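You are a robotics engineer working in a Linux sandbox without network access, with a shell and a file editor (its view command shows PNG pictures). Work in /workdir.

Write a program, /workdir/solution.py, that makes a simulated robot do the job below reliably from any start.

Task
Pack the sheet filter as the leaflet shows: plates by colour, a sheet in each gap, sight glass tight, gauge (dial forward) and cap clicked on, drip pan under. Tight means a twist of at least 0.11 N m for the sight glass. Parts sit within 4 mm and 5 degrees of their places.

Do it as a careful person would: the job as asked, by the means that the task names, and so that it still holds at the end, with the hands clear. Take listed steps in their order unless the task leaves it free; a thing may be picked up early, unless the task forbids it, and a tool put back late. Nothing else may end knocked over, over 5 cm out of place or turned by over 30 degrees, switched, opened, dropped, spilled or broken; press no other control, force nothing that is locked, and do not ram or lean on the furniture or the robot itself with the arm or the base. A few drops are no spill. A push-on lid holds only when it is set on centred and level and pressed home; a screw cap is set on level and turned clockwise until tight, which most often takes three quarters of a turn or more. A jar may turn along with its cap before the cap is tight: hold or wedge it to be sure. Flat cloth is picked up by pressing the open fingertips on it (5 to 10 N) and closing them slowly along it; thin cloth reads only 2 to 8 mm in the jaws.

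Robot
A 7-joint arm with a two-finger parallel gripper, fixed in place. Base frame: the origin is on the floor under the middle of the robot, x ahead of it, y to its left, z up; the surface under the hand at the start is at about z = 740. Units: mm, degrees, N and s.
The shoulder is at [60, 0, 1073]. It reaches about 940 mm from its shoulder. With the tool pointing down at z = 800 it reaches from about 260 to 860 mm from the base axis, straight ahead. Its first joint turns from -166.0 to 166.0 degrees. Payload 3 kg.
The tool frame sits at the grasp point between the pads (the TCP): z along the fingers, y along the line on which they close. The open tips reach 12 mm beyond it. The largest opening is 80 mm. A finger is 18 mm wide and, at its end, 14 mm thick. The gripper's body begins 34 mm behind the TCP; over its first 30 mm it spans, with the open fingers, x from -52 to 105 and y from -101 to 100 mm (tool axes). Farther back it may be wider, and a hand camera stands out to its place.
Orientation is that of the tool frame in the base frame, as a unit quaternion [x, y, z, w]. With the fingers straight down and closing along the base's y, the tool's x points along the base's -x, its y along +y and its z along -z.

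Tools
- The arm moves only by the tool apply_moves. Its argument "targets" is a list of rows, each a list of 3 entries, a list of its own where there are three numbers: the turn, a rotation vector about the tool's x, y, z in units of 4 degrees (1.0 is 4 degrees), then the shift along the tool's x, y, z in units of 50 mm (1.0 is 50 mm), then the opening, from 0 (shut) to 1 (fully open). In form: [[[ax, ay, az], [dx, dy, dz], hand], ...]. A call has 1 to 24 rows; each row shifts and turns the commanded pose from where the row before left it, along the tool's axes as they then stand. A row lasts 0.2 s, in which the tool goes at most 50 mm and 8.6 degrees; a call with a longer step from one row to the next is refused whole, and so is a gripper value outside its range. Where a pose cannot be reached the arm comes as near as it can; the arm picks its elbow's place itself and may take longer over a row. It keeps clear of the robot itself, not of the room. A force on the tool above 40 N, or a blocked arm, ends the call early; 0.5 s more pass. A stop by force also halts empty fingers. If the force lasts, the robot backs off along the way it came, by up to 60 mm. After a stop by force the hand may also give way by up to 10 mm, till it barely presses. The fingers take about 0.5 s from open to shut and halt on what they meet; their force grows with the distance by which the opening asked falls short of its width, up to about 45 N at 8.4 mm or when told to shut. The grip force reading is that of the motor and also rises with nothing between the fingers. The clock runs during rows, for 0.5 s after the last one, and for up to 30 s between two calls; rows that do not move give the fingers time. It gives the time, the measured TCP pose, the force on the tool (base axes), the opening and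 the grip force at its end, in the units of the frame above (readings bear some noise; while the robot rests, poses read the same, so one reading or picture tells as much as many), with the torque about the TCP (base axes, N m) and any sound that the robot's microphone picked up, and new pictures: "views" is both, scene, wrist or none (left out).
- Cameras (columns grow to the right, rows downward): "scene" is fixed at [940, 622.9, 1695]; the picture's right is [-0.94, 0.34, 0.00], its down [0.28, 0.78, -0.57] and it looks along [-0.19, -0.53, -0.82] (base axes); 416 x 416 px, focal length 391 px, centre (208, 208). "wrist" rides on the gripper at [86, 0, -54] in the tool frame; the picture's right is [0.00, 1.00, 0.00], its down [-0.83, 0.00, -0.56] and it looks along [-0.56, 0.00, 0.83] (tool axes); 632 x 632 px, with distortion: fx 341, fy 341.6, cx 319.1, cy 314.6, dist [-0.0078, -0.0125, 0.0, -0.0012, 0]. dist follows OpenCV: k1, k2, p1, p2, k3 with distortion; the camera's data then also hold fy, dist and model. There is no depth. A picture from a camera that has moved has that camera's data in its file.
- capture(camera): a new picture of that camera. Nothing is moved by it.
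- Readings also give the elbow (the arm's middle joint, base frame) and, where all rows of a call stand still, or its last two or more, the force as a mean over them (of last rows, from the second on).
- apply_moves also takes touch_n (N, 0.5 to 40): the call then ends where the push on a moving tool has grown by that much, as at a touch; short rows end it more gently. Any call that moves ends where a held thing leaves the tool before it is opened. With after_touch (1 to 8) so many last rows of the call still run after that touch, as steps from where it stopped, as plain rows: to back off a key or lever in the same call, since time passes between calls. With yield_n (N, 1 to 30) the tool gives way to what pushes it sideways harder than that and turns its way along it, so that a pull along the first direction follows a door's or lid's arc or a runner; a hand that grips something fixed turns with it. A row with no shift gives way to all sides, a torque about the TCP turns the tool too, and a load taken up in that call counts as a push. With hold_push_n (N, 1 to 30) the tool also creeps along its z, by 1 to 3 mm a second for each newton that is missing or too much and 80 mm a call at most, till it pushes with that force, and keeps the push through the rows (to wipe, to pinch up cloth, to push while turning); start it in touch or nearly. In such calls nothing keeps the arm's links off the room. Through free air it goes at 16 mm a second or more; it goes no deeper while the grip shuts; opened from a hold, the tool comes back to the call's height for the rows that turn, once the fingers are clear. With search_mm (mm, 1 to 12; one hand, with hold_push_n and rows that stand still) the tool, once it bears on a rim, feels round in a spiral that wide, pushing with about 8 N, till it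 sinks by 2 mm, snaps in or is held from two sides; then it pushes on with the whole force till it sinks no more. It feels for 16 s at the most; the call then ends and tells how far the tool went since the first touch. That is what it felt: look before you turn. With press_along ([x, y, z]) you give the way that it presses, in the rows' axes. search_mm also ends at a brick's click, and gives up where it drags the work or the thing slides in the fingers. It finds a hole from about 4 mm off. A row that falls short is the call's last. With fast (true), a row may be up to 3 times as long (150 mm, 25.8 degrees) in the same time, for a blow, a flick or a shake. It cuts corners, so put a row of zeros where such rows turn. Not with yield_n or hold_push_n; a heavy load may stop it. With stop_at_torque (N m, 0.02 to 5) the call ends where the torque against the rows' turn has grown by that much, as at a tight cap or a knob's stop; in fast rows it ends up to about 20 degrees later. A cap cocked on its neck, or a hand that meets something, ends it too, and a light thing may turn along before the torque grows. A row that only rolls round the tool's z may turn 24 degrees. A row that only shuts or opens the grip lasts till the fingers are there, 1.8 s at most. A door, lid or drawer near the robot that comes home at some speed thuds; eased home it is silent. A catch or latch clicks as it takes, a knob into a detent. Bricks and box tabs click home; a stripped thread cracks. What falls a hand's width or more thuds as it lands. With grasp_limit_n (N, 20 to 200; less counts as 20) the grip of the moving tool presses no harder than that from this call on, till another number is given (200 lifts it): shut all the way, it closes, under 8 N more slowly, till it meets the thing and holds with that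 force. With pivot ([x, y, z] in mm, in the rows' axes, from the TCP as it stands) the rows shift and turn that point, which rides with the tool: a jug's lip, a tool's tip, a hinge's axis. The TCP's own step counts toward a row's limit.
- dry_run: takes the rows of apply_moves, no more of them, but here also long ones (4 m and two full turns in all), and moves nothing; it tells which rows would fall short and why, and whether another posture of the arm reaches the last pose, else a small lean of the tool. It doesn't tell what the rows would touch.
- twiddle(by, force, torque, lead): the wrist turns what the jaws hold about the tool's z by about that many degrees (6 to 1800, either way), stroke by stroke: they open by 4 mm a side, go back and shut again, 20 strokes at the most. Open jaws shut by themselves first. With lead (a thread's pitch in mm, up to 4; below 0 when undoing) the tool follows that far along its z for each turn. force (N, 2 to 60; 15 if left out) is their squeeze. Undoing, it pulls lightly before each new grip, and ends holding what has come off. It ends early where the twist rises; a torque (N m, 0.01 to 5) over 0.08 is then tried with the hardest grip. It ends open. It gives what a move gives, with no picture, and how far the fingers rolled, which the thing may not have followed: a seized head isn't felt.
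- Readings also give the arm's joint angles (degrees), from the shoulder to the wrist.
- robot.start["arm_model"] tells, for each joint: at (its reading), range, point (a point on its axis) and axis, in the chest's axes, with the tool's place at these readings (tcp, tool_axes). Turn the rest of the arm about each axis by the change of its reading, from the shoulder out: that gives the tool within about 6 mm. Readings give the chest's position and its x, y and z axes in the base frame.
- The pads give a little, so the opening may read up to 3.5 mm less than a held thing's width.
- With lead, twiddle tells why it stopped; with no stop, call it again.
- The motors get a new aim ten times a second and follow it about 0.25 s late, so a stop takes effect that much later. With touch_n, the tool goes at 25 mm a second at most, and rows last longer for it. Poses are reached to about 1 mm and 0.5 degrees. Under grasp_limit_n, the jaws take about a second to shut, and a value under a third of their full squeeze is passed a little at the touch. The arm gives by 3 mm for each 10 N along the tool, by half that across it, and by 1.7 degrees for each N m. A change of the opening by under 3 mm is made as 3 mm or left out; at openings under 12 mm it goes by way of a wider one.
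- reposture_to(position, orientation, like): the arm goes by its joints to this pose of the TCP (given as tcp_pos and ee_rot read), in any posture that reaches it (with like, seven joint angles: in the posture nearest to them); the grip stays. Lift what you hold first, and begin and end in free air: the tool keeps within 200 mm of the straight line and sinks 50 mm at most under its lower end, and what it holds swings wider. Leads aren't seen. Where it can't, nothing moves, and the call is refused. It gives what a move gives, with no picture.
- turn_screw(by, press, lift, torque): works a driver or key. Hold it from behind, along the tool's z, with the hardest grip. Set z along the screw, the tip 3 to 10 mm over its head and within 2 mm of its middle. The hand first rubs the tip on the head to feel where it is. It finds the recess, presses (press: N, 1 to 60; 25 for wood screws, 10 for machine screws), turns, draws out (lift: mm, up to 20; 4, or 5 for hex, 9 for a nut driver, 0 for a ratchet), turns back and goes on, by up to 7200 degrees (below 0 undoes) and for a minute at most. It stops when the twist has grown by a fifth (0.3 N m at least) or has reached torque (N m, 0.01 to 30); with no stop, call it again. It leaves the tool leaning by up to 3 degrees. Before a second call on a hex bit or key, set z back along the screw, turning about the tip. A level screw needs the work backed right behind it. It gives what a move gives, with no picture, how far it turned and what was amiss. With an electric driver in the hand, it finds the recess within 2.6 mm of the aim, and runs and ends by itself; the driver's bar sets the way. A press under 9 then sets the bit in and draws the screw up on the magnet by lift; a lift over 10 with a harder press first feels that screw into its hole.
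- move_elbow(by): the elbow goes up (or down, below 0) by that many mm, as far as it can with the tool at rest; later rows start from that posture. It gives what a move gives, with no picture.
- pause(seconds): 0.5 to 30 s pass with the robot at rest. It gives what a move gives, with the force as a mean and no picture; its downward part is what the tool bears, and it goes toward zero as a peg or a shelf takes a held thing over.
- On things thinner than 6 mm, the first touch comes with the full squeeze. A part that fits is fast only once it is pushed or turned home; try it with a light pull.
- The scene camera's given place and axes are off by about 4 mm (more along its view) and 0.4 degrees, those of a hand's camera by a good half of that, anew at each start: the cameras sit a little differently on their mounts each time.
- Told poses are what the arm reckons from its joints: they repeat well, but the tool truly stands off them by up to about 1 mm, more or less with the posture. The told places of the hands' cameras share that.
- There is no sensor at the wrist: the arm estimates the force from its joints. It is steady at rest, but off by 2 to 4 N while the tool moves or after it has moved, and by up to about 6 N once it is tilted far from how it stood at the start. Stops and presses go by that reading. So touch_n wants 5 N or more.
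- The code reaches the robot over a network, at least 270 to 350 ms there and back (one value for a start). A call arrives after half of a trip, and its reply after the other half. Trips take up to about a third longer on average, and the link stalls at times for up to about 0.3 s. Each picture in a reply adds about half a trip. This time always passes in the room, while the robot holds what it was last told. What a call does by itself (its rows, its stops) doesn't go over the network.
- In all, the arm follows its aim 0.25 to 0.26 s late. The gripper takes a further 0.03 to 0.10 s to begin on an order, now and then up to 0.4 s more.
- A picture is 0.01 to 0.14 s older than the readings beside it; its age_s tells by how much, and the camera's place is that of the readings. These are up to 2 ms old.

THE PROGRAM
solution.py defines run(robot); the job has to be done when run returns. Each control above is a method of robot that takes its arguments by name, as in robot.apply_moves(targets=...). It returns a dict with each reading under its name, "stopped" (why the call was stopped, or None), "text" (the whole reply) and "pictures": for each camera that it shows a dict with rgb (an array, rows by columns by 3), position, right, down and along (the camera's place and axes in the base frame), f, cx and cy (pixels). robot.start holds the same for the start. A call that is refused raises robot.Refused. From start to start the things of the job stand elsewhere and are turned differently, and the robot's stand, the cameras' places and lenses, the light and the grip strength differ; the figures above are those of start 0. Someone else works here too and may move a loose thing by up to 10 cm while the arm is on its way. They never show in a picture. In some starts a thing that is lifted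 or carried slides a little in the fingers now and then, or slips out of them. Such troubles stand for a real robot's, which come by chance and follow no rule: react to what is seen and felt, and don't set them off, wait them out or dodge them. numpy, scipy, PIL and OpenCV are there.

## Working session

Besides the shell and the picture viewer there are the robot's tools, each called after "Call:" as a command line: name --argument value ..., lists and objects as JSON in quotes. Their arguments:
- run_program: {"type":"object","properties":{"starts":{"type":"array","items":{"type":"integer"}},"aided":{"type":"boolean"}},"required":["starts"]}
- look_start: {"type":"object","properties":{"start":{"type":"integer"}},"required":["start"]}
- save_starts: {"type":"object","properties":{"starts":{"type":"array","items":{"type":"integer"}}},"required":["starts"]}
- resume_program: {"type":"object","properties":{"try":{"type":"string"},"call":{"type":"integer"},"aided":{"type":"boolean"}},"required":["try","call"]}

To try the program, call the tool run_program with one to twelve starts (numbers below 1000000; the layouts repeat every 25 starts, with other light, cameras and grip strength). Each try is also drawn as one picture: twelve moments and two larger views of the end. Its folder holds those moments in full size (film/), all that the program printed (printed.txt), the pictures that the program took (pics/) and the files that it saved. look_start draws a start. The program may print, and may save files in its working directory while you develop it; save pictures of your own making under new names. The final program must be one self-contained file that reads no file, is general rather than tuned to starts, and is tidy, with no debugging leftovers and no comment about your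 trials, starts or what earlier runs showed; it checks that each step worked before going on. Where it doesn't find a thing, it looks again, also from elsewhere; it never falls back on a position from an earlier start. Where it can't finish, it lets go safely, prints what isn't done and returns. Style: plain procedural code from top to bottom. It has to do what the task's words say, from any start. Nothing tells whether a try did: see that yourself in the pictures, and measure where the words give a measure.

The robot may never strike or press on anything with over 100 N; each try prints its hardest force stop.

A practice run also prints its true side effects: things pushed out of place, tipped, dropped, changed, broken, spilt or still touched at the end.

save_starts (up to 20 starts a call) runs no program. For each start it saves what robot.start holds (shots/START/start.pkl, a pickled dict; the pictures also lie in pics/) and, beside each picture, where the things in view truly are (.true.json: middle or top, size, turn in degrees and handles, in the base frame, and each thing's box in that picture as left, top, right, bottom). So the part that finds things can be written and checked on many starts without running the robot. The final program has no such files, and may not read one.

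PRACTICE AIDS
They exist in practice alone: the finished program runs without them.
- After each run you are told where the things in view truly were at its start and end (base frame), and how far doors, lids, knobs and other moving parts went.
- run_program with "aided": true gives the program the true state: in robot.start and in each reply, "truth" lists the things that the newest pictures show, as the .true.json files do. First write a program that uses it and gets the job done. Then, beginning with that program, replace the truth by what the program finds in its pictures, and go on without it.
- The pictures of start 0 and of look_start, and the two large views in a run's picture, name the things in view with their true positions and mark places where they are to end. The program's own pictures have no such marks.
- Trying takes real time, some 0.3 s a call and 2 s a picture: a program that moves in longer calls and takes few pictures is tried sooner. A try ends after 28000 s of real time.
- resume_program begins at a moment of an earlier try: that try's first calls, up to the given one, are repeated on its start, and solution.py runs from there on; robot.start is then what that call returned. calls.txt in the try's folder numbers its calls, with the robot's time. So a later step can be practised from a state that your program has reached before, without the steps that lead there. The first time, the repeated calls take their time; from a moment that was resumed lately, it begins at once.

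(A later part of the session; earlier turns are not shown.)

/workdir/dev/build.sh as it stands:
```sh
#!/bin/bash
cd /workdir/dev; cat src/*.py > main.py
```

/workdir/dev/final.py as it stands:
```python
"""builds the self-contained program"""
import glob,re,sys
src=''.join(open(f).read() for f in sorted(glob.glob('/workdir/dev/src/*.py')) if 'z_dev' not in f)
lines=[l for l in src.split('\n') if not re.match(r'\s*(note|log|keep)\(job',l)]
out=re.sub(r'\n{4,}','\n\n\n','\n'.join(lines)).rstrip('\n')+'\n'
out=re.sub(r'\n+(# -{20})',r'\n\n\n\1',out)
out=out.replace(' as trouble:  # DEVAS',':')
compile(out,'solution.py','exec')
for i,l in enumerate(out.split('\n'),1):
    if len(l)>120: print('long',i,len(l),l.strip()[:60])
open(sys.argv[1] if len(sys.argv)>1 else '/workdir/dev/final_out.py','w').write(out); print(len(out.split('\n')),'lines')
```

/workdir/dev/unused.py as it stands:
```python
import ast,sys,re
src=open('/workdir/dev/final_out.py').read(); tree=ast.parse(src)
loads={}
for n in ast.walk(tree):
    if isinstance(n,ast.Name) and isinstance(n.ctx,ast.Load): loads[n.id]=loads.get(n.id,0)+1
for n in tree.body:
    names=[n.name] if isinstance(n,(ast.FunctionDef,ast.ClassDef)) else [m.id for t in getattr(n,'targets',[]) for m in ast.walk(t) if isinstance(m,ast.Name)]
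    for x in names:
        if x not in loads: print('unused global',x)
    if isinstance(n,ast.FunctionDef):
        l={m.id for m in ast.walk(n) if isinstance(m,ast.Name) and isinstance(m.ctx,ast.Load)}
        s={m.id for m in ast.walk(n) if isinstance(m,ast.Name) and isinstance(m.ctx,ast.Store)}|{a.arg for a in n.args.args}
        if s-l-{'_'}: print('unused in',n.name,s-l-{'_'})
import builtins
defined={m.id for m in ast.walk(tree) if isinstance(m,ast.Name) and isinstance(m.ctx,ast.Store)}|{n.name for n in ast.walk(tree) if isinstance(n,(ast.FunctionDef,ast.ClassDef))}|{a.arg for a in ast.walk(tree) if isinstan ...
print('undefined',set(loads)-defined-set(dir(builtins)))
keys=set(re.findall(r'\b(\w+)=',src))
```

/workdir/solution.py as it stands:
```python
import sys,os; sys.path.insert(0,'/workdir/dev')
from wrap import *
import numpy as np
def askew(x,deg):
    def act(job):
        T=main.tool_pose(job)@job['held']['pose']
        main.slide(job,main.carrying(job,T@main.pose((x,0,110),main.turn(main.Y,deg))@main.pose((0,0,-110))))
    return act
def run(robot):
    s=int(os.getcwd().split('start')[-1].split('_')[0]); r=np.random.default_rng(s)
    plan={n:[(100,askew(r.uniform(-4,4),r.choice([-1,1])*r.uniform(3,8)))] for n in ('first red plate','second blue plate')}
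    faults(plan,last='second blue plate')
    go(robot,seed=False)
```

```bash
cd /workdir; cat dev/src/f_fitting.py dev/src/g_search.py dev/src/h_survey.py
```

```text
# ---------------------------------------------------------------- fitting models to pictures

def sample(image, pixels):
    spots = pixels.reshape(len(pixels), -1, 2).astype(np.float32)
    values = [cv2.remap(image, spots[k:k + 30000], None, cv2.INTER_LINEAR, borderMode=cv2.BORDER_REPLICATE)
              for k in range(0, len(spots), 30000)]
    return np.concatenate(values).reshape(pixels.shape[:-1] + image.shape[2:])


def hidden(shape, T, points, eye):
    """Which points the thing hides from the eye."""
    points, eye = carry(inverse(T), points), carry(inverse(T), eye)
    covered = np.zeros(len(points), bool)
    sight = unit(points - eye)
    near = np.flatnonzero(np.linalg.norm(np.cross(shape["middle"] - eye, sight), axis=1) < shape["radius"])
    for faces in shape["faces"] if len(near) else ():
        here = points[near] @ faces[:, :3].T + faces[:, 3] + 0.3
        there = faces[:, :3] @ eye + faces[:, 3] + 0.3
        share = here / (here - there + 1e-12)
        enters = np.where(here > there, share, 0).max(1)
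        leaves = np.where(here < there, share, 1).min(1)
        covered[near] |= np.maximum(enters, 0) < np.minimum(leaves, 1)
    return covered


def in_sight(view, points, things):
    pixels = project(view, points)
    seen = ((pixels > 5) & (pixels < view["size"] - 6)).all(1) & (carry(inverse(view["eye"]), points)[:, 2] > 15)
    for shape, T in [*view["blind"], *things]:
        seen[seen] = ~hidden(shape, T, points[seen], view["eye"][:3, 3])
    return seen


def outline(view, shape, T, others):
    """Points and directions of the thing's edges that the picture should show."""
    sight = unit(carry(inverse(T), view["eye"][:3, 3]) - shape["at"])
    f1, f2 = (sight * shape["n1"]).sum(1), (sight * shape["n2"]).sum(1)
    sharp = (shape["n1"] * shape["n2"]).sum(1) < 0.9
    picked = np.flatnonzero((f1 * f2 < 0) | (sharp & (np.minimum(f1, f2) > 0.12)))
    picked = picked[in_sight(view, carry(T, shape["at"][picked]), [(shape, T), *others])]
    return carry(T, shape["at"][picked]), shape["along"][picked] @ T[:3, :3].T


def find_edges(view, points, along, reach):
    """For each point: the way to the nearest edge in pixels, its weight, and pixels gained per mm of shift."""
    pixels = project(view, points)
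    tangent = unit(project(view, points + along) - pixels)
    normal = tangent[:, ::-1] * (1, -1)
    steps = np.arange(-reach - 1.5, reach + 1.51, 0.5)
    line = pixels[:, None] + steps[:, None] * normal[:, None]
    profile = sum(sample(view["image"], line + s * tangent[:, None]) for s in (-1.5, 0, 1.5)) / 3
    slope = np.linalg.norm(profile[:, 2:] - profile[:, :-2], axis=2)
    left, middle, right, steps = slope[:, :-2], slope[:, 1:-1], slope[:, 2:], steps[2:-2]
    merit = np.where((middle >= left) & (middle > right), np.sqrt(middle) * np.exp(-(steps / reach) ** 2), 0)
    best = np.arange(len(pixels)), merit.argmax(1)
    a, b, c = left[best], middle[best], right[best]
    offset = steps[best[1]] + 0.25 * np.clip((a - c) / np.minimum(a - 2 * b + c, -1e-6), -2, 2)
    weight = np.where(merit[best] > 0, np.clip((b - 2.5) / 10, 0, 1), 0)
    gain = np.stack([((project(view, points + 0.1 * e) - pixels) * normal).sum(1) * 10 for e in np.eye(3)], 1)
    return offset, weight, gain


def refine(views, shape, T, others, play, reaches=(6, 4, 3, 2, 2), axes=np.eye(3), camera_play=(0,) * 6):
    """Fits a pose to the pictures. Gives it, and the share of its edges that were found in place.

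    play tells how far the thing may shift along and turn about the given axes, camera_play the same
    for the camera on its mount."""
    scale = np.r_[play, camera_play] * np.tile(np.repeat([1, np.pi / 180], 3), 2)
    total, share = np.zeros(12), 0.0
    for reach in reaches:
        middle, rows = carry(T, shape["middle"]), []
        for view in views:
            points, along = outline(view, shape, T, others)
            if len(points):
                offset, weight, gain = find_edges(view, points, along, reach)
                eye = view["eye"]
                rows.append(np.c_[gain @ axes, np.cross(points - middle, gain) @ axes, -gain @ eye[:3, :3],
                                  -np.cross(points - eye[:3, 3], gain) @ eye[:3, :3], offset, weight])
        if sum(map(len, rows)) < 12:
            return T, 0.0
        rows = np.vstack(rows)
        rates, offset, weight, step = rows[:, :12] * scale, rows[:, 12], rows[:, 13], np.zeros(12)
        for _ in range(5):
            trust = weight / (1 + ((offset - rates @ step) / (0.3 * reach)) ** 2)
            step = np.linalg.solve(rates.T * trust @ rates + 4 * np.eye(12), rates.T * trust @ offset - 4 * total)
        share = (weight * (np.abs(offset - rates @ step) < 1.2)).mean()
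        total, step = total + step, step * scale
        swing = Rotation.from_rotvec(axes @ step[3:6]).as_matrix()
        T = pose(middle + axes @ step[:3], swing) @ pose(-middle) @ T
        for view in views:
            view["eye"] = view["eye"] @ pose(step[6:9], Rotation.from_rotvec(step[9:]).as_matrix())
    return T, share


# ---------------------------------------------------------------- searching pictures

def ramp(values, low, high):
    return np.clip((values - low) / (high - low), 0, 1)


def as_bytes(maps):
    return np.array([np.uint8(255 * values + 0.5) for values in maps])


def colour_maps(image):
    """How much each pixel looks like each colour. Hues and brightness are counted from those of the table's wood."""
    r, g, b = np.moveaxis(np.log(image + 3), 2, 0)
    wood = (np.abs(g - r + 0.35) < 0.25) & (np.abs(b - g + 0.35) < 0.27) & (r > 4.1)
    wood[len(image) * 2 // 3:] = False
    green, blue, light = [tone - (np.median(tone[wood]) if wood.mean() > 0.05 else usual)
                          for tone, usual in ((g - r, -0.28), (b - g, -0.33), (g, 4.9))]
    maps = dict(green=ramp(green, 0.26, 0.38) * ramp(blue, 0.42, 0.3),
                red=ramp(green, -0.03, -0.18) * ramp(blue - green, 0.25, 0.4),
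                blue=ramp(blue, 0.36, 0.48) * ramp(green, 0.25, 0.4),
                grey=ramp(green + blue, 0.1, 0.28) * ramp(green, 0.45, 0.33) * ramp(light, -1.2, -0.7)
                * ramp(blue, -0.06, 0.04),
                yellow=ramp(green - blue, 0.15, 0.35) * ramp(light, -0.1, 0.2),
                brass=ramp(green - blue, 0.12, 0.35),
                pale=ramp(green, -0.02, 0.07) * ramp(green - blue, 0.0, 0.1) * ramp(light, -0.4, -0.1),
                brown=ramp(green, 0.0, -0.15) * ramp(light, -0.2, -0.6))
    maps["wood"] = 1 - np.maximum.reduce([maps[c] for c in ("green", "blue", "grey", "pale")])
    maps["white"] = maps["grey"] * ramp(light, -0.45, -0.1)
    maps["black"] = (ramp(light - 0.45 * maps["grey"], -0.55, -0.9)
                     * (1 - np.maximum.reduce([maps[c] for c in ("green", "red", "blue")])))
    return as_bytes([maps[colour] for colour in COLOURS])


def edge_maps(image):
    """For twelve directions, how clearly an edge runs that way at or near each pixel."""
    dy, dx = np.gradient(image, axis=(0, 1))
    c, s = (dx * dx - dy * dy).sum(2), (2 * dx * dy).sum(2)
    square = np.hypot(c, s) + 1e-6
    strength = ramp(np.sqrt(square), 2.5, 9)
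    agreement = (-(c * np.cos(t) + s * np.sin(t)) / square for t in np.arange(12) * np.pi / 6)
    return as_bytes(cv2.blur(cv2.dilate(np.float32(strength * ramp(a, 0.6, 0.93)), np.ones((3, 3))), (3, 3))
                    for a in agreement)


def prepare(view, things):
    """Adds to a view what a search needs: its maps, and which pixels show neither the hand nor a known thing."""
    if "colours" not in view:
        view.update(colours=colour_maps(view["image"]), edges=edge_maps(view["image"]))
    free = view["free"] = np.zeros((view["size"],) * 2, np.uint8)
    free[1:-1, 1:-1] = 1
    for shape, T in [*view["blind"], *things]:
        for _, corners in shape["solids"]:
            pixels = project(view, carry(T, np.vstack(corners[:, None] + corners) / 2))
            cv2.fillConvexPoly(free, cv2.convexHull(pixels.astype(np.int32)), 0)


def read_maps(view, maps, layer, pixels, counted):
    """The mean of the maps' values at the counted pixels that are free, and the share of them that is free."""
    column, row = np.moveaxis(np.clip(pixels + 0.5, 0, view["size"] - 1).astype(int), -1, 0)
    free = counted & (view["free"][row, column] > 0)
    values = view[maps][layer, row, column] / 255
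    return (values * free).sum(1) / (free.sum(1) + 0.1), free.sum(1) / (counted.sum(1) + 0.1)


def agreed(values, weights):
    """A mean over views that is high only if none of them speaks against it, and enough of them show the thing."""
    total = np.sum(weights, 0)
    mean = np.exp((np.log(np.add(values, 0.1)) * weights).sum(0) / (total + 1e-6)) - 0.1
    return mean * ramp(total / min(len(weights), 2), 0.1, 0.7)


def rate_poses(views, shape, axes, places, rough=False):
    """How well colours and edges in the pictures agree with the thing, turned by axes, at each of the places."""
    values, weights = [], []
    picked = np.linspace(0, len(shape["spots"]) - 1, 40 if rough else 150).astype(int)
    spots, normals = shape["spots"][picked] @ axes.T, shape["normals"][picked] @ axes.T
    colours = shape["colours"][picked]
    beside = colours == COLOURS.index("wood")
    at, along, n1, n2 = [shape[key][:700] @ axes.T for key in ("at", "along", "n1", "n2")]
    for view in views:
        sight = unit(view["eye"][:3, 3] - places - axes @ shape["middle"])
        pixels, facing = project(view, places[:, None] + spots), sight @ normals.T > 0.15
        value, weight = read_maps(view, "colours", colours, pixels, facing & ~beside)
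        if (colours != colours[0]).any():
            value = np.sqrt(value * read_maps(view, "colours", colours, pixels, facing & (colours == colours[0]))[0])
        if beside.any():
            bare, share = read_maps(view, "colours", colours, pixels, facing & beside)
            value *= 1 - (1 - bare) * ramp(share, 0, 0.3)
        if not rough:
            f1, f2 = sight @ n1.T, sight @ n2.T
            shown = (f1 * f2 < 0) | (((n1 * n2).sum(1) < 0.9) & (np.minimum(f1, f2) > 0.12))
            some = np.flatnonzero(shown.mean(0) > 0.15)[:90]
            pixels = project(view, places[:, None] + at[some])
            run = project(view, places[:, None] + at[some] + along[some]) - pixels
            layer = np.round(np.arctan2(run[..., 1], run[..., 0]) * 12 / np.pi).astype(int) % 12
            value *= 0.3 + 0.7 * read_maps(view, "edges", layer, pixels, shown[:, some])[0]
        values.append(value)
        weights.append(weight ** 2)
    return agreed(values, weights)


def colour_share(views, shape, T, others):
    """How much of the thing's surface in sight has the right colour."""
    points, normals, values, weights = carry(T, shape["spots"]), shape["normals"] @ T[:3, :3].T, [], []
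    own = shape["colours"] != COLOURS.index("wood")
    for view in views:
        if "colours" not in view:
            prepare(view, [])
        facing = (unit(view["eye"][:3, 3] - points) * normals).sum(1) > 0.15
        facing &= ~hidden(shape, T, points, view["eye"][:3, 3])
        seen = facing & in_sight(view, points, others)
        column, row = np.round(project(view, points[seen])).astype(int).T
        values.append(view["colours"][shape["colours"][seen], row, column].sum() / 255 / (seen.sum() + 0.1))
        weights.append((seen & own).sum() / ((facing & own).sum() + 0.1))
    return agreed(values, weights)


def propose(views, shape, centre, reach, others, count):
    """The likeliest poses of a thing that lies in one of its rests, turned any way, within reach of a point."""
    solid = [(other, T) for other, T in others if "holder" not in other]
    for view in views:
        prepare(view, solid)
    step = np.clip(shape["radius"] / 14, 5, 14)
    grid = np.mgrid[-reach:reach:step, -reach:reach:step, :1].reshape(3, -1).T
    grid = grid[np.linalg.norm(grid, axis=1) < reach] + (centre[0], centre[1], TABLE)
    probes = np.mgrid[-1:2, -1:2, :1].reshape(3, -1).T * shape["radius"] * 0.3
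    found = []
    for rest, span in shape["rests"]:
        middle = carry(rest, shape["middle"])
        pixels = [project(view, grid[:, None] + middle[2] * Z + probes) for view in views]
        tint = agreed(*zip(*[read_maps(view, "colours", shape["colours"][0], at, np.ones(at.shape[:2], bool))
                             for view, at in zip(views, pixels)]))
        likely = grid[np.argsort(-tint)[:min(2500, (tint > 0.05).sum())]]
        for yaw in np.arange(0, span, np.degrees(1.5 * step / shape["radius"])) if len(likely) else ():
            T = flat(0, 0, 0, yaw) @ pose(-middle * (1, 1, 0)) @ rest
            places = likely[np.argsort(-rate_poses(views, shape, T[:3, :3], likely + T[:3, 3], rough=True))[:120]]
            rating = rate_poses(views, shape, T[:3, :3], places + T[:3, 3])
            found += [(rating[k], pose(places[k]) @ T) for k in np.argsort(-rating)[:count]]
    kept = []
    for _, T in sorted(found, key=lambda pair: -pair[0]):
        marks = carry(T, shape["at"][:40])
        gaps = [np.linalg.norm(marks - other, axis=1).max() for _, other in kept]
        alike = sum(np.linalg.norm((marks - other).mean(0)) < 0.5 * shape["radius"] for _, other in kept)
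        if min(gaps, default=np.inf) > 2.5 * step and alike < count / 2 and distance_to(solid, marks).min() > -step:
            kept.append((T, marks))
        if len(kept) == count:
            break
    return [T for T, _ in kept]


def fit(views, shape, T, others, play=None):
    """Refines a pose. Gives how well the thing then fits the pictures, and the pose."""
    reaches = (10, 7, 4, 3, 2) if shape["radius"] > 120 else (7, 5, 3, 2, 2)
    T, share = refine(views, shape, T, others, play or shape["play"], reaches)
    return share * colour_share(views, shape, T, others), T


def best_of(found):
    return max(found, key=lambda pair: pair[0], default=(0.0, None))


def search(views, shape, centre, reach, others, count=14):
    """How well the thing fits the pictures at the best of its likely poses, and that pose."""
    found = [fit(views, shape, T, others) for T in propose(views, shape, centre, reach, others, count)]
    hops = np.clip(shape["radius"] / 16, 2.5, 9) * np.array(ways_round(30))
    for doubts, ring in ((shape["doubts"], []), ([], hops[::2]), ([], hops[1::2])):
        rating, T = best_of(found)
        if rating > 0.1:
            guesses = [T @ doubt for doubt in doubts] + [pose(turn(Z, yaw_of(T)) @ hop) @ T for hop in ring]
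            found += [fit(views, shape, guess, others) for guess in guesses]
    rating, T = best_of(found)
    if "fallen" in shape and 0.05 < rating < 0.55:
        rating, T = search(views, shape["fallen"], carry(T, shape["middle"]), 50, others)
        found.append((0.8 * rating, T))
    return best_of(found)


# ---------------------------------------------------------------- finding the things

def others_than(job, *names):
    return [thing for name, thing in job["things"].items() if name not in names]


def middle_of(job, name):
    shape, T = job["things"][name]
    return carry(T, shape["middle"])


def on_filter(job, x, y, z, yaw=0):
    return job["things"]["filter"][1] @ flat(x, y, z, yaw)


def facing_front(job, T):
    """Of the two poses that a thing which looks the same from both ends may have, the one that faces as the filter."""
    return T @ flat(0, 0, 0, 180 * (angle_between(T[:3, 0], on_filter(job, 0, 0, 0)[:3, 0]) > 90))


def look_round(job, target, distances, bearings, pitch=65, name=None):
    return [look_at(job, target, distances, bearing, pitch, name) for bearing in bearings]


def calibrate(job, views, T, reaches):
    """Fits the filter's pose together with the hand camera's seat on its mount."""
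    T, _ = refine(views, FILTER, T, others_than(job, "filter"), FILTER["play"], reaches,
                  camera_play=(3, 3, 5, 0.4, 0.4, 0.4))
    job["correction"] = inverse(views[0]["told"]) @ views[0]["eye"]
    job["things"]["filter"] = FILTER, T


def find_filter(job):
    """Sweeps the table from high up, then looks at the filter from three sides. Gives these three pictures.

    Which end is which shows in the gauge's socket and the sight glass's stud."""
    views, foot = [], job["arm"]["point"][0] * (1, 1, 0) + TABLE * Z
    for bearings in ((30, 0, -30), (-60, 60), (90, -90), (45, 15, -15, -45)):
        views += [look_at(job, foot + 600 * turn(Z, bearing)[:, 0], (500, 560), pitch=68) for bearing in bearings]
        rating, T = search(views, FILTER, foot + 400 * X, 750, [])
        if rating < 0.12:
            continue
        views += look_round(job, carry(T, 80 * Z), (330, 380, 430), (0, -75, 75))
        calibrate(job, views, search(views[-3:], FILTER, T[:3, 3], 60, [])[1], (12, 8, 6, 4, 3, 2, 2))
        ways = [fit(views[-3:], FILTER, on_filter(job, 0, 0, 0, yaw), []) for yaw in (0, 180)]
        ports = [refine(views[-3:], PORTS, T, [(FILTER, T)], (0.3, 0.3, 0.3, 0, 0, 0.1), (3, 2))[1] for _, T in ways]
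        rating, T = ways[np.argmax(ports)]
        note(job, f"filter", rating, T)
        log(job, f"ports {ports[0]:.2f} {ports[1]:.2f}")
        if rating > 0.25 and abs(ports[0] - ports[1]) > 0.1:
            calibrate(job, views, T, (4, 3, 2, 2))
            return views[-3:]
    raise Trouble("the filter is not to be seen")


def find(job, name, shape, views, centre, reach):
    """Searches the pictures for a thing. If it isn't in them, looks again from elsewhere and searches more widely."""
    others, close = others_than(job, name), (230, 280, 350, 430, 480)
    rating, T = search(views, shape, centre, reach, others)
    for attempt in range(3):
        note(job, name, rating, T)
        if rating > 0.33:
            break
        if attempt == 0:
            fresh = look_round(job, centre if rating < 0.15 else carry(T, shape["middle"]), close, (-60, 0, 60), 75)
        else:
            reach += 150
            fresh = [view for way in ways_round(120) for view in look_round(
                job, centre + 0.4 * reach * turn(Z, 60 * attempt) @ way, close[2:], (-30, 30))]
        rating, T = best_of([(rating, T), search(fresh, shape, centre, reach, others, 20)])
    if rating < 0.25:
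        raise Trouble(f"the {name} is not to be seen")
    job["things"][name] = shape, T


def ends_seen(views, row, T, others):
    """How well the pictures show the worse of a row's two ends. It is poor if the row's pose is off by a slot."""
    parts = [(shape, T @ place) for shape, place in row["parts"]]
    return min(refine(views, *parts[k], others + parts[:k] + parts[k + 1:], (0.5,) * 6, (3, 2))[1]
               for k in (1, len(parts) - 1))


def find_row(job, row, names, views, centre):
    """Finds a holder with its flat things."""
    find(job, names[0], row, views, centre, 450)
    found, others = job["things"][names[0]][1], others_than(job, names[0])
    views = views + [look_at(job, carry(found, row["middle"]), (380, 430, 480), pitch=80)]
    T = max((found @ doubt for doubt in (pose(), *row["doubts"])), key=lambda T: ends_seen(views, row, T, others))
    log(job, "ends", [round(ends_seen(views, row, found @ d, others), 2) for d in (pose(), *row["doubts"])])
    for name, (shape, place) in zip(names, row["parts"]):
        job["homes"][name] = facing_front(job, T @ place)
        job["things"][name] = shape, job["homes"][name]


def survey(job):
    """Finds the filter, what stands round it and the parts. The hand stays high until the tall things are known."""
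    job["floor"] = TABLE + 265
    views = find_filter(job)
    job["things"] = dict(filter=job["things"]["filter"])
    inlet_side, outlet_side = on_filter(job, -250, 0, 40)[:3, 3], on_filter(job, 320, 0, 0)[:3, 3]
    views += look_round(job, inlet_side, (430, 480), (0,)) + look_round(job, outlet_side, (450, 500), (0, -50, 50))
    with suppress(Trouble):
        find(job, "leaflet", LEAFLET, views, middle_of(job, "filter"), 550)
    find_row(job, PLATE_ROW, ["plate holder"] + PLATES, views, inlet_side)
    find_row(job, SHEET_ROW, ["sheet holder"] + SHEETS, views, inlet_side)
    find(job, "drip pan", PAN, views, outlet_side, 450)
    with suppress(Trouble):
        find(job, "stave rack", RACK, views[-3:], outlet_side, 380)
    job["floor"] = TABLE + 100

    views += [look_at(job, on_filter(job, x, 0, 110)[:3, 3], (200, 240, 290), bearing, pitch)
              for x, bearing, pitch in ((60, 60, 45), (0, 0, 80), (-60, -60, 45))]
    calibrate(job, views, on_filter(job, 0, 0, 0), (4, 3, 2, 2))
    note(job, "filter", *fit(views, FILTER, on_filter(job, 0, 0, 0), others_than(job, "filter")))
    views = views[4:7] + look_round(job, outlet_side, (280, 330, 380), (-60, 0, 60), 70)
    for name, shape in (("gauge", GAUGE), ("sight glass", GLASS), ("board", BOARD)):
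        find(job, name, shape, views, outlet_side, 230)
    job["things"]["board"] = BOARD, facing_front(job, job["things"]["board"][1])
    rating, T = search(views, CAP, outlet_side, 230, others_than(job))
    note(job, "cap", rating, T)
    if rating > 0.2:
        job["things"]["cap"] = CAP, T
    job["floor"] = TABLE
```

```bash
cd /workdir; cat dev/src/i_grips.py dev/src/k_steps.py dev/src/z_dev.py
```

```text
# ---------------------------------------------------------------- choosing grips

def drawn_back(tools, distance=50):
    return tools @ pose(-distance * Z)


def way_out(job, tools, distance, aside):
    """Tool poses drawn back along the fingers. Where the hand is in under the filter's rails, it steps away from them
    on the first 17 mm, by no more than aside."""
    back, front = drawn_back(tools, distance), on_filter(job, 0, -140, 0)
    depth = (tools[..., :3, 3] - front[:3, 3]) @ front[:3, 1]
    back[..., :3, 3] -= min(1, distance / 17) * np.clip(depth, 0, aside)[..., None] * front[:3, 1]
    return back


def hindrance(job, tools):
    """An added cost for tool poses like those on the way to which the hand has met something."""
    body = [(0, 100, -60, 1), (0, -100, -60, 1), (0, 0, 0, 1)]
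    return sum(150 * (np.abs((tools - tool) @ np.transpose(body)).max((1, 2)) < 25) for tool in job["hindered"])


def rate_grips(job, name, T, grips, placing=False, need=1.0):
    """For each family of grips that the arm can make on a thing at a pose: the least cost, and the grip."""
    shape, best = job["things"][name][0], {}
    if not grips:
        return best
    tools = T @ np.array([grip["pose"] for grip in grips])
    tilt = np.degrees(np.arccos(np.clip(-tools[:, 2, 2], -1, 1)))
    openings = np.array([grip["thickness"] + shape["release"] if placing else grip["opening"] for grip in grips])
    lifted, bother = raised(tools, shape["lift"] + placing * shape["sag"]), 0.6 * tilt + hindrance(job, tools)
    tools[:, 2, 3] += [placing * grip["drop"] for grip in grips]
    paths = np.stack([tools, drawn_back(tools, 25), drawn_back(tools), lifted], 1)
    for opening in np.unique(openings[tilt < 70]):
        some = np.flatnonzero((openings == opening) & (tilt < 70))
        for k, cost in zip(some, rate_paths(job, paths[some], opening, (name,), need)[:, -1]):
            family, cost = grips[k]["family"] or id(grips[k]), cost + bother[k] + grips[k]["cost"] / 2
            if cost < best.get(family, (np.inf,))[0]:
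                best[family] = cost, grips[k]
    return best


def link(taking, placing):
    """The cheapest way to take a thing and place it without changing the hold: cost, first grip and second grip."""
    return min(((taking[family][0] + placing[family][0], taking[family][1], placing[family][1])
                for family in taking if family in placing), key=lambda way: way[0], default=(np.inf, None, None))


def free_stands(job, name):
    """Poses in which a thing can be set down on bare table between the other things, within easy reach."""
    shape, others = job["things"][name][0], others_than(job, name)
    known = [carry(T, other["corners"] * (other is not LEAFLET))[:, :2] for other, T in job["things"].values()]
    hull = ConvexHull(np.vstack(known + [on_filter(job, 0, PAN_ENTRY - 60, 0)[:2, 3]])).equations
    spots = carry(on_filter(job, 0, 0, 0), np.mgrid[-500:500:15, -400:400:15, 5:6].reshape(3, -1).T)
    spots = spots[(spots[:, :2] @ hull[:, :2].T + hull[:, 2] < -20).all(1)]
    room = np.minimum(distance_to(others, spots), distance_to(others, spots + 80 * Z))
    reach = np.linalg.norm((spots - job["arm"]["point"][0])[:, :2], axis=1)
    chosen = []
    for k in np.argsort(0.15 * np.abs(reach - 560) - room):
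        roomy = room[k] > min(shape["radius"], 65)
        if roomy and len(chosen) < 6 and all(np.linalg.norm(spots[k] - spot) > 90 for spot in chosen):
            chosen.append(spots[k])
    stands = [flat(*spot[:2], TABLE, yaw) @ pose(-carry(rest, shape["middle"]) * (1, 1, 0)) @ rest
              for spot in chosen for rest, span in shape["stands"] for yaw in range(0, span, 45)]
    return [T for T in stands if distance_to(others, carry(T, shape["at"])).min() > 6]


def lies_level(T):
    return angle_between(T[:3, 2], Z) < 2 and T[2, 3] < TABLE + 6


def square_up(job, name):
    """Settles what pictures tell badly: a lying glass's roll, the lean of a gauge that stands in the board's post,
    and which way round a plate or a sheet is. A thing that seems to sink into the table is raised."""
    shape, T = job["things"][name]
    if name in PLATES + SHEETS:
        T = facing_front(job, T)
    if shape is PAN and lies_level(T):
        T = flat(*T[:2, 3], TABLE, yaw_of(T))
    if shape is GAUGE and angle_between(T[:3, 2], Z) < 25 and T[2, 3] < TABLE + 25:
        T = flat(*carry(T, 52 * Z), yaw_of(T)) @ pose(-52 * Z)
    if shape is GLASS and angle_between(T[:3, 2], Z) > 20:
        level = unit(np.cross(Z, T[:3, 2]))
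        T = pose(T[:3, 3], np.c_[level, np.cross(T[:3, 2], level), T[:3, 2]])
    job["things"][name] = shape, raised(T, max(0, TABLE - carry(T, shape["corners"])[:, 2].min()))


def plan_move(job, name, goal, most_lean=180):
    """The next move of a thing towards its goal: its cost, the grips to take and to place it, and where it is placed.

    Where one hold won't do, the thing is first set down on the table, twice at the most."""
    square_up(job, name)
    shape, T = job["things"][name]
    here = rate_grips(job, name, T, shape["grips"])
    there = rate_grips(job, name, goal, [grip for grip in shape["grips"] if grip["lean"] <= most_lean], True)
    ways = [(*link(here, there), goal)]
    for stops in (1, 2):
        if min(way[0] for way in ways) < 150 * stops or not (here and there):
            break
        grips = [grip for grip in shape["grips"] if stops == 2 or grip["family"] or id(grip) in here.keys() | there]
        stands = free_stands(job, name)
        rated = [rate_grips(job, name, stand, grips, need=2) for stand in stands]
        last = [link(some, there)[0] for some in rated]
        for stand, some, finish in zip(stands, rated, last):
            cost, take, place = link(here, some)
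            if take and stops == 2:
                finish = min(link(some, other)[0] + rest + 40 for other, rest in zip(rated, last))
            ways.append((cost + finish + 40, take, place, stand))
    log(job, f"plan {name}: direct {ways[0][0]:.0f} best {min(w[0] for w in ways):.0f} of {len(ways)} here {len(here)} there {len(there)}")
    return min(ways, key=lambda way: way[0])


def ease_of(job, name, wanted):
    """How many ways there are to take a thing. The wanted ones count most, and those that lack some room a little."""
    shape, T = job["things"][name]
    return sum(weight * (20 if family in wanted else 1) for need, weight in ((2, 1), (-8, 0.2), (-25, 0.04))
               for family in rate_grips(job, name, T, shape["grips"], need=need))


def openness(job, name):
    """How clear of the others a thing lies, and how well within the arm's reach."""
    reach = np.linalg.norm((middle_of(job, name) - job["arm"]["point"][0])[:2])
    return min(gap_round(job, [name]), 20) - 0.1 * abs(reach - 480)


def on_top_of(job, base):
    """The names of a thing and of those that lie or stand on it."""
    shape, T = job["things"][base]
    return [base] + [name for name in job["things"] if name != base and "holder" in shape
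                     and (np.abs(carry(inverse(T), middle_of(job, name))) < shape["corners"].max(0))[:2].all()]


def shifted(job, names, shift):
    """The job as it would be with some things shifted."""
    return job | dict(things={name: (shape, pose(shift * (name in names)) @ T)
                              for name, (shape, T) in job["things"].items()})


def gap_round(job, names):
    points = np.vstack([carry(T, shape["at"]) for shape, T in map(job["things"].get, names)])
    return distance_to(others_than(job, *names), points).min()


def pad_grips(job, name):
    """Ways to press the nearly shut fingers on a thing from above."""
    shape, T = job["things"][name]
    pads = carry(T, np.reshape(shape.get("pads", []), (-1, 3)))
    if shape is not PAN:
        pads = pads[distance_to([(shape, T)], pads + 3 * Z) > 2]
    grips = [make_grip(pad + tip_depth(lean) * Z, turn(Z, yaw_of(T)) @ way, lean, 0, PAD_OPENING, 70 + 0.6 * lean)
             for pad in pads for way in ways_round(15) for lean in (0, 4, 8, 15, 30, 45)]
    return [grip | dict(pose=inverse(T) @ grip["pose"]) for grip in grips]


def plan_drags(job, base, graze):
    """The ways in which a thing can be drawn along the table, each as a grip and a shift.

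    It may come nearer to the others than it is by graze. A holder stays within 40 mm of where it was found."""
    names, grips, ways = on_top_of(job, base), pad_grips(job, base), []
    if not grips:
        return ways
    shape, T = job["things"][base]
    home = job["homes"].setdefault(base, T) if "holder" in shape else T
    tools, gap = T @ np.array([grip["pose"] for grip in grips]), min(5, gap_round(job, names)) - graze
    first = rate_paths(job, np.stack([drawn_back(tools), tools], 1), PAD_OPENING, (base,))[:, -1]
    first += [grip["cost"] for grip in grips]
    some = np.flatnonzero(np.isfinite(first))
    for step in [length * way for length in (40, 20) for way in ways_round(30)] if len(some) else ():
        shift = (home - T)[:3, 3] * (1, 1, 0) + step
        if all(gap_round(shifted(job, names, share * shift), names) > gap for share in (0.3, 0.6, 1)):
            ends = pose(shift) @ tools[some]
            paths = np.stack([pose(shift / 2) @ tools[some], ends, drawn_back(ends)], 1)
            cost = first[some] + rate_paths(job, paths, PAD_OPENING, names)[:, -1]
            if np.isfinite(cost.min()):
                ways.append((grips[some[cost.argmin()]], shift))
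    return ways


# ---------------------------------------------------------------- the steps

def slot_in(job, goal):
    """Lowers a plate into its slot, or a sheet into its gap."""
    held, nudges = job["held"], ((0, 0), (0.9, 0), (-0.9, 0), (0, 2), (0, -2))
    if held["shape"] is SHEET:
        set_down(job, goal, nudges, ledge=TABLE + 146.5)
        held["pose"] = inverse(tool_pose(job)) @ goal
    else:
        set_down(job, goal, nudges, 5)


def press(job, rows, force, **options):
    """Pushes the held thing straight down with a steady force."""
    send(job, rest_rows(job, rows), hold_push_n=force, press_along=(-job["aim"][2, :3]).tolist(), **options)
    job["aim"] = tool_pose(job)
    check_hold(job)


def height_over(job, goal):
    return (tool_pose(job) @ job["held"]["pose"])[2, 3] - goal[2, 3]


def seat(job, goal):
    """Lowers the held thing onto its stud or into its socket, and feels round for that if it comes down on the rim."""
    for x, y in NUDGES:
        look_in_hand(job)
        if height_over(job, goal) > 10:
            slide(job, carrying(job, goal @ flat(x, y, 0), job["held"]["shape"]["lift"]))
            slide(job, carrying(job, goal @ flat(x, y, 0), 18), 15)
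        feel_to(job, raised(job["aim"], min(0, 3 - height_over(job, goal))), 7)
        log(job, f"touches at {height_over(job, goal):.1f}")
        if height_over(job, goal) > 8:
            press(job, 12, 9, search_mm=4)
        if height_over(job, goal) < 8:
            return
        slide(job, raised(job["aim"], 30), 15)
    raise Trouble(f"the {job['held']['name']} doesn't find its seat")


def click_on(job, goal):
    """Presses the held thing home till it clicks, or till it holds against a light pull."""
    for _ in range(3):
        job["clicked"] = False
        seat(job, goal)
        for force in (14, 22, 30):
            if not job["clicked"]:
                press(job, 8, force)
        press(job, 8, 1)
        if job["clicked"] or slide(job, raised(job["aim"], 8), 4, touch_n=6) and height_over(job, goal) < 2.5:
            return
        log(job, f"no snap at {height_over(job, goal):.1f}")
        slide(job, raised(job["aim"], 30), 15)
    raise Trouble(f"the {job['held']['name']} doesn't click on")


def click_gauge_on(job, goal):
    """Once it has clicked, the gauge no longer turns. Held by its rim it may sit askew, so it is first set loosely
    into its socket and taken anew by its faces."""
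    name, faces = "gauge", [grip for grip in GAUGE["grips"] if grip["thickness"] < 30]
    if job["held"]["thickness"] > 30:
        seat(job, goal)
        release(job)
        locate(job, name)
        ways = rate_grips(job, name, job["things"][name][1], faces)
        if not ways or misplacement(job, name, goal)[0] > 12:
            raise Trouble("the gauge doesn't stay in its socket")
        take_hold(job, name, link(ways, ways)[1])
    if height_over(job, goal) < 10:
        look_in_hand(job)
        slide(job, carrying(job, goal, height_over(job, goal)), 1)
    click_on(job, goal)


def screw_on(job, goal):
    """Sets the sight glass on its stud and turns it clockwise till it has twice held against the full twist."""
    seat(job, goal)
    stops = 0
    for _ in range(6):
        job["reply"] = job["robot"].twiddle(by=720, force=20, torque=0.25, lead=1.6)
        job["aim"], job["hand"] = tool_pose(job), width(job) / 80
        stops = stops + 1 if "torque" in str(job["reply"]["stopped"]) else 0
        if stops == 2:
            return
    raise Trouble("the sight glass doesn't come tight")


def rate_strokes(job, grips, poses, need):
    """The cost of taking the pan from the first of its poses to each of the others, for grips of one opening.

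    The hand has to be able to draw back anywhere on that way."""
    tools = poses @ np.array([grip["pose"] for grip in grips])[:, None]
    opening, asides = grips[0]["opening"], np.array([grip["aside"] for grip in grips])[:, None]
    along = rate_paths(job, tools, opening, ("drip pan",), need)
    for distance in (8, 17, 34, 50):
        some = np.flatnonzero(np.isfinite(along[:, 2]))
        back = way_out(job, tools[some], distance, asides[some])
        along[some] = np.maximum(along[some], rate_paths(job, back, opening, ("drip pan",), need))
    return along[:, 1:]


def plan_stroke(job, travelled, need=1.0):
    """The grip, or the press of the fingers, that takes the pan furthest along its way under the filter, and how far.

    As the hand draws back it steps away from the filter, as far as the pan's front wall lets it."""
    start, best = job["things"]["drip pan"][1], (-np.inf, None, None)
    stops = np.linspace(travelled, PAN_HOME, int(abs(PAN_HOME - travelled) / 3) + 2)
    poses = np.array([start] + [on_filter(job, 0, y, 1) for y in stops])
    choice = [grip | dict(aside=12 if y < -50 else np.clip(y + 28, 0, 12))
              for grip in PAN["grips"] + PAN_PUSHES + pad_grips(job, "drip pan") for y in [grip["pose"][1, 3]]]
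    for opening in {grip["opening"] for grip in choice}:
        alike = [grip for grip in choice if grip["opening"] == opening]
        for grips in (alike[k:k + 1000] for k in range(0, len(alike), 1000)):
            for grip, costs in zip(grips, rate_strokes(job, grips, poses, need)):
                count = np.isfinite(costs).sum()
                merit = (count + 5 * (count == len(stops))) / (100 + costs[count - 1] + 2 * grip["cost"])
                if count > 1 and merit > best[0]:
                    best = merit, grip, stops[count - 1]
    if best[1] is None and need < -3:
        raise Trouble("there is no room to move the drip pan on")
    return best[1:] if best[1] else plan_stroke(job, travelled, need - 1.5)


def clear_entry(job):
    """Pushes the empty sheet holder a little aside if its end stands where the pan has to go in."""
    shape, T = job["things"]["sheet holder"]
    lane = np.vstack([carry(on_filter(job, 0, y, 0), PAN["at"]) for y in (PAN_ENTRY, PAN_ENTRY + 50)])
    gaps = [distance_to([(shape, T @ flat(-shift, 0, 0))], lane).min() for shift in range(40)]
    if gaps[0] > 4:
        return
    shift = next((shift for shift, gap in enumerate(gaps) if gap > 12), 40)
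    paths = np.array([[drawn_back(T @ push), T @ push, T @ flat(-shift - 15, 0, 0) @ push] for push in HOLDER_PUSHES])
    cost = rate_paths(job, paths[:, :2], 0)[:, -1] + rate_paths(job, paths, 0, ("sheet holder",))[:, -1]
    if np.isinf(cost.min()):
        raise Trouble("the sheet holder is in the drip pan's way")
    above, beside, end = paths[cost.argmin()]
    log(job, f"room: push holder {shift} {cost.min().round()} {HOLDER_PUSHES[cost.argmin()][:3, 1:].T.round(1).tolist()}")
    set_opening(job, 0)
    travel(job, above)
    if feel_to(job, beside) < 2.5:
        job["things"]["sheet holder"] = shape, T @ flat(feel_to(job, end, 12) - shift, 0, 0)
    slide(job, pose(8 * T[:3, 0]) @ drawn_back(job["aim"], 4))
    go_out(job)


def fetch_pan(job):
    bring(job, "drip pan", on_filter(job, 0, PAN_ENTRY, 0), set_down)


def fittings_bar_pan(job):
    """Whether the gauge and the sight glass, once they are on, would keep the arm from fetching the pan."""
    fitted = {name: (shape, on_filter(job, *PLACES[name]))
              for name, shape in (("gauge", GAUGE), ("sight glass", GLASS), ("cap", CAP))}
    later = job | dict(things=job["things"] | fitted)
    ends = job["things"]["drip pan"][1], on_filter(job, 0, PAN_ENTRY, 0)
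    return np.isinf(link(*[rate_grips(later, "drip pan", T, PAN["grips"], need=3) for T in ends])[0])


def make_stroke(job, grip, end):
    """Moves the pan along its way: held in the jaws, drawn by the fingers pressed on it, or pushed by its knob."""
    name, goal = "drip pan", on_filter(job, 0, end, 0)
    missing = (goal - job["things"][name][1])[:3, 3] * (1, 1, 0)
    if grip["thickness"]:
        take_hold(job, name, grip)
        slide(job, carrying(job, goal @ flat(0, -missing @ goal[:3, 1], 1.5)), 5)
        feel_to(job, carrying(job, goal, 1.5))
        slide(job, raised(job["aim"], -1.5))
        release(job)
    elif grip["opening"] == PAD_OPENING:
        drag(job, name, grip, missing)
    else:
        close_in(job, name, grip)
        feel_to(job, goal @ grip["pose"])
        job["things"][name] = PAN, tool_pose(job) @ inverse(grip["pose"])
        go_out(job, grip["aside"])


def slide_pan_under(job):
    """Sets the pan down in front of the filter and moves it in, changing the hold as often as the room demands."""
    name, slack, reason = "drip pan", 1, "the drip pan doesn't go under"
    locate(job, name)
    for _ in range(30):
        if not pan_on_its_way(job):
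            fetch_pan(job)
        travelled = (inverse(on_filter(job, 0, 0, 0)) @ job["things"][name][1])[1, 3]
        if travelled > PAN_HOME - min(slack, 3):
            return
        try:
            grip, end = plan_stroke(job, travelled)
            log(job, f"stroke {travelled:.0f} to {end:.0f} grip {grip['pose'][:3, 3].round()} lean {grip['lean']} o{grip['opening']}")
            make_stroke(job, grip, end)
            slack += 0.4 * (end > PAN_HOME - 1)
            if confirm(job, name, [take_picture(job)], (4, 4, 0, 0, 0, 3), 0.55, PAN["doubts"]):
                continue
        except Trouble as trouble:
            log(job, "TROUBLE", trouble)
            reason, slack = str(trouble), slack + 0.4
            if job["held"]:
                release(job)
            let_go(job)
        locate(job, name)
    raise Trouble(reason)


def fit_part(job, name):
    """One step of the leaflet."""
    goal = on_filter(job, *PLACES[name])
    if name in PLATES + SHEETS:
        bring(job, name, goal, slot_in, most_lean=40)
    elif name == "gauge":
        clear_entry(job)
        if fittings_bar_pan(job):
            locate(job, "drip pan")
            fetch_pan(job)
        locate(job, "sight glass")
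        locate(job, name)
        bring(job, name, goal, click_gauge_on)
    elif name == "sight glass":
        locate(job, name)
        bring(job, name, goal, screw_on, most_lean=0)
    elif name == "cap":
        job["things"].setdefault(name, (CAP, job["things"]["board"][1] @ flat(0, 70, 7)))
        locate(job, name)
        bring(job, name, goal, click_on, most_lean=60)
    else:
        slide_pan_under(job)


def insist(job, step, *details):
    """Does a step. If it fails, frees the hand and does it once more."""
    try:
        step(job, *details)
    except (Trouble, job["robot"].Refused) as trouble:  # DEVAS
        log(job, "TROUBLE again:", trouble)
        let_go(job)
        step(job, *details)


def run(robot):
    start = robot.start
    job = dict(robot=robot, reply=start, arm=make_arm(start), things={}, homes={}, held=None, hand=1.0,
               clicked=False, hindered=[], correction=np.eye(4), left=list(PLACES))
    rest = job["aim"] = tool_pose(job)
    job["mount"] = inverse(rest) @ camera_pose(start["pictures"]["wrist"])
    job["balance"] = white_balance(start["pictures"]["wrist"])
    try:
        insist(job, survey)
        while job["left"]:
            insist(job, fit_part, job["left"][0])
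            job["left"].pop(0)
        print("The filter is packed.")
    except (Trouble, robot.Refused) as trouble:
        print(f"Stopped: {trouble}. Not done: {', '.join(job['left'])}.")
    try:
        if job["held"]:
            let_go(job)
        insist(job, travel, raised(rest, 60))
    except (Trouble, robot.Refused) as trouble:
        print(f"The hand stays where it is: {trouble}.")


def note(job, name, rating, T):  # DEV
    if T is not None:
        F = job["things"]["filter"][1] if "filter" in job["things"] and name != "filter" else np.eye(4)
        L = inverse(F) @ T
        log(job, f"{name} {rating:.2f} {L[:3, 3].round(1)} yaw {yaw_of(L):.1f} tilt {angle_between(L[:3, 2], Z):.1f}")
    else:
        log(job, name + " none")


def log(job, *text):
    print(*text, file=job["robot"].txt, flush=True)


def keep(job, tag, view, name, *poses):
    import pickle
    with open("kept.pkl", "ab") as f:
        pickle.dump((tag, job["robot"].n, name, poses, {k: v[1] for k, v in job["things"].items()}), f)


_make_view = make_view


def make_view(picture, correction=np.eye(4), balance=None):
    return _make_view(picture, correction, np.float32(np.arange(256.0)[:, None] * (1, 1, 1)) if balance is None else balance)
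```

```bash
cd /workdir; sh dev/build.sh; python3 dev/final.py; python3 dev/unused.py; python3 dev/final.py /workdir/solution.py; cp solution.py dev/final_v3.py; wc -l solution.py; awk 'length>120' solution.py | wc -l; grep -n "log(\|note(\|keep(\|DEV\|open(\|pickle" solution.py; python3 -m py_compile solution.py && echo ok; ls runs | sed 's/.*start//' | sort -n | uniq | awk '$1>=96 && $1<300' | tr '\n' ' '; df -h /workdir | tail -1
```

```text
1862 lines
undefined {'suppress', 'Rotation', 'np', 'ConvexHull', 'cv2'}
1862 lines
1861 solution.py
0
633:    cast, tones = np.median(np.diff(np.log(pixels)), 0) - (-0.21, -0.25), np.arange(256.0)[:, None]
709:        cost[k] -= 40 * np.log(seen.mean() + 0.02)
820:    r, g, b = np.moveaxis(np.log(image + 3), 2, 0)
875:    mean = np.exp((np.log(np.add(values, 0.1)) * weights).sum(0) / (total + 1e-6)) - 0.1
ok
100 101 102 103 104 105 106 107 108 109 110 111 112 113 114 115 116 117 118 119 /dev/vda        252G   39G   43G  48% /
```

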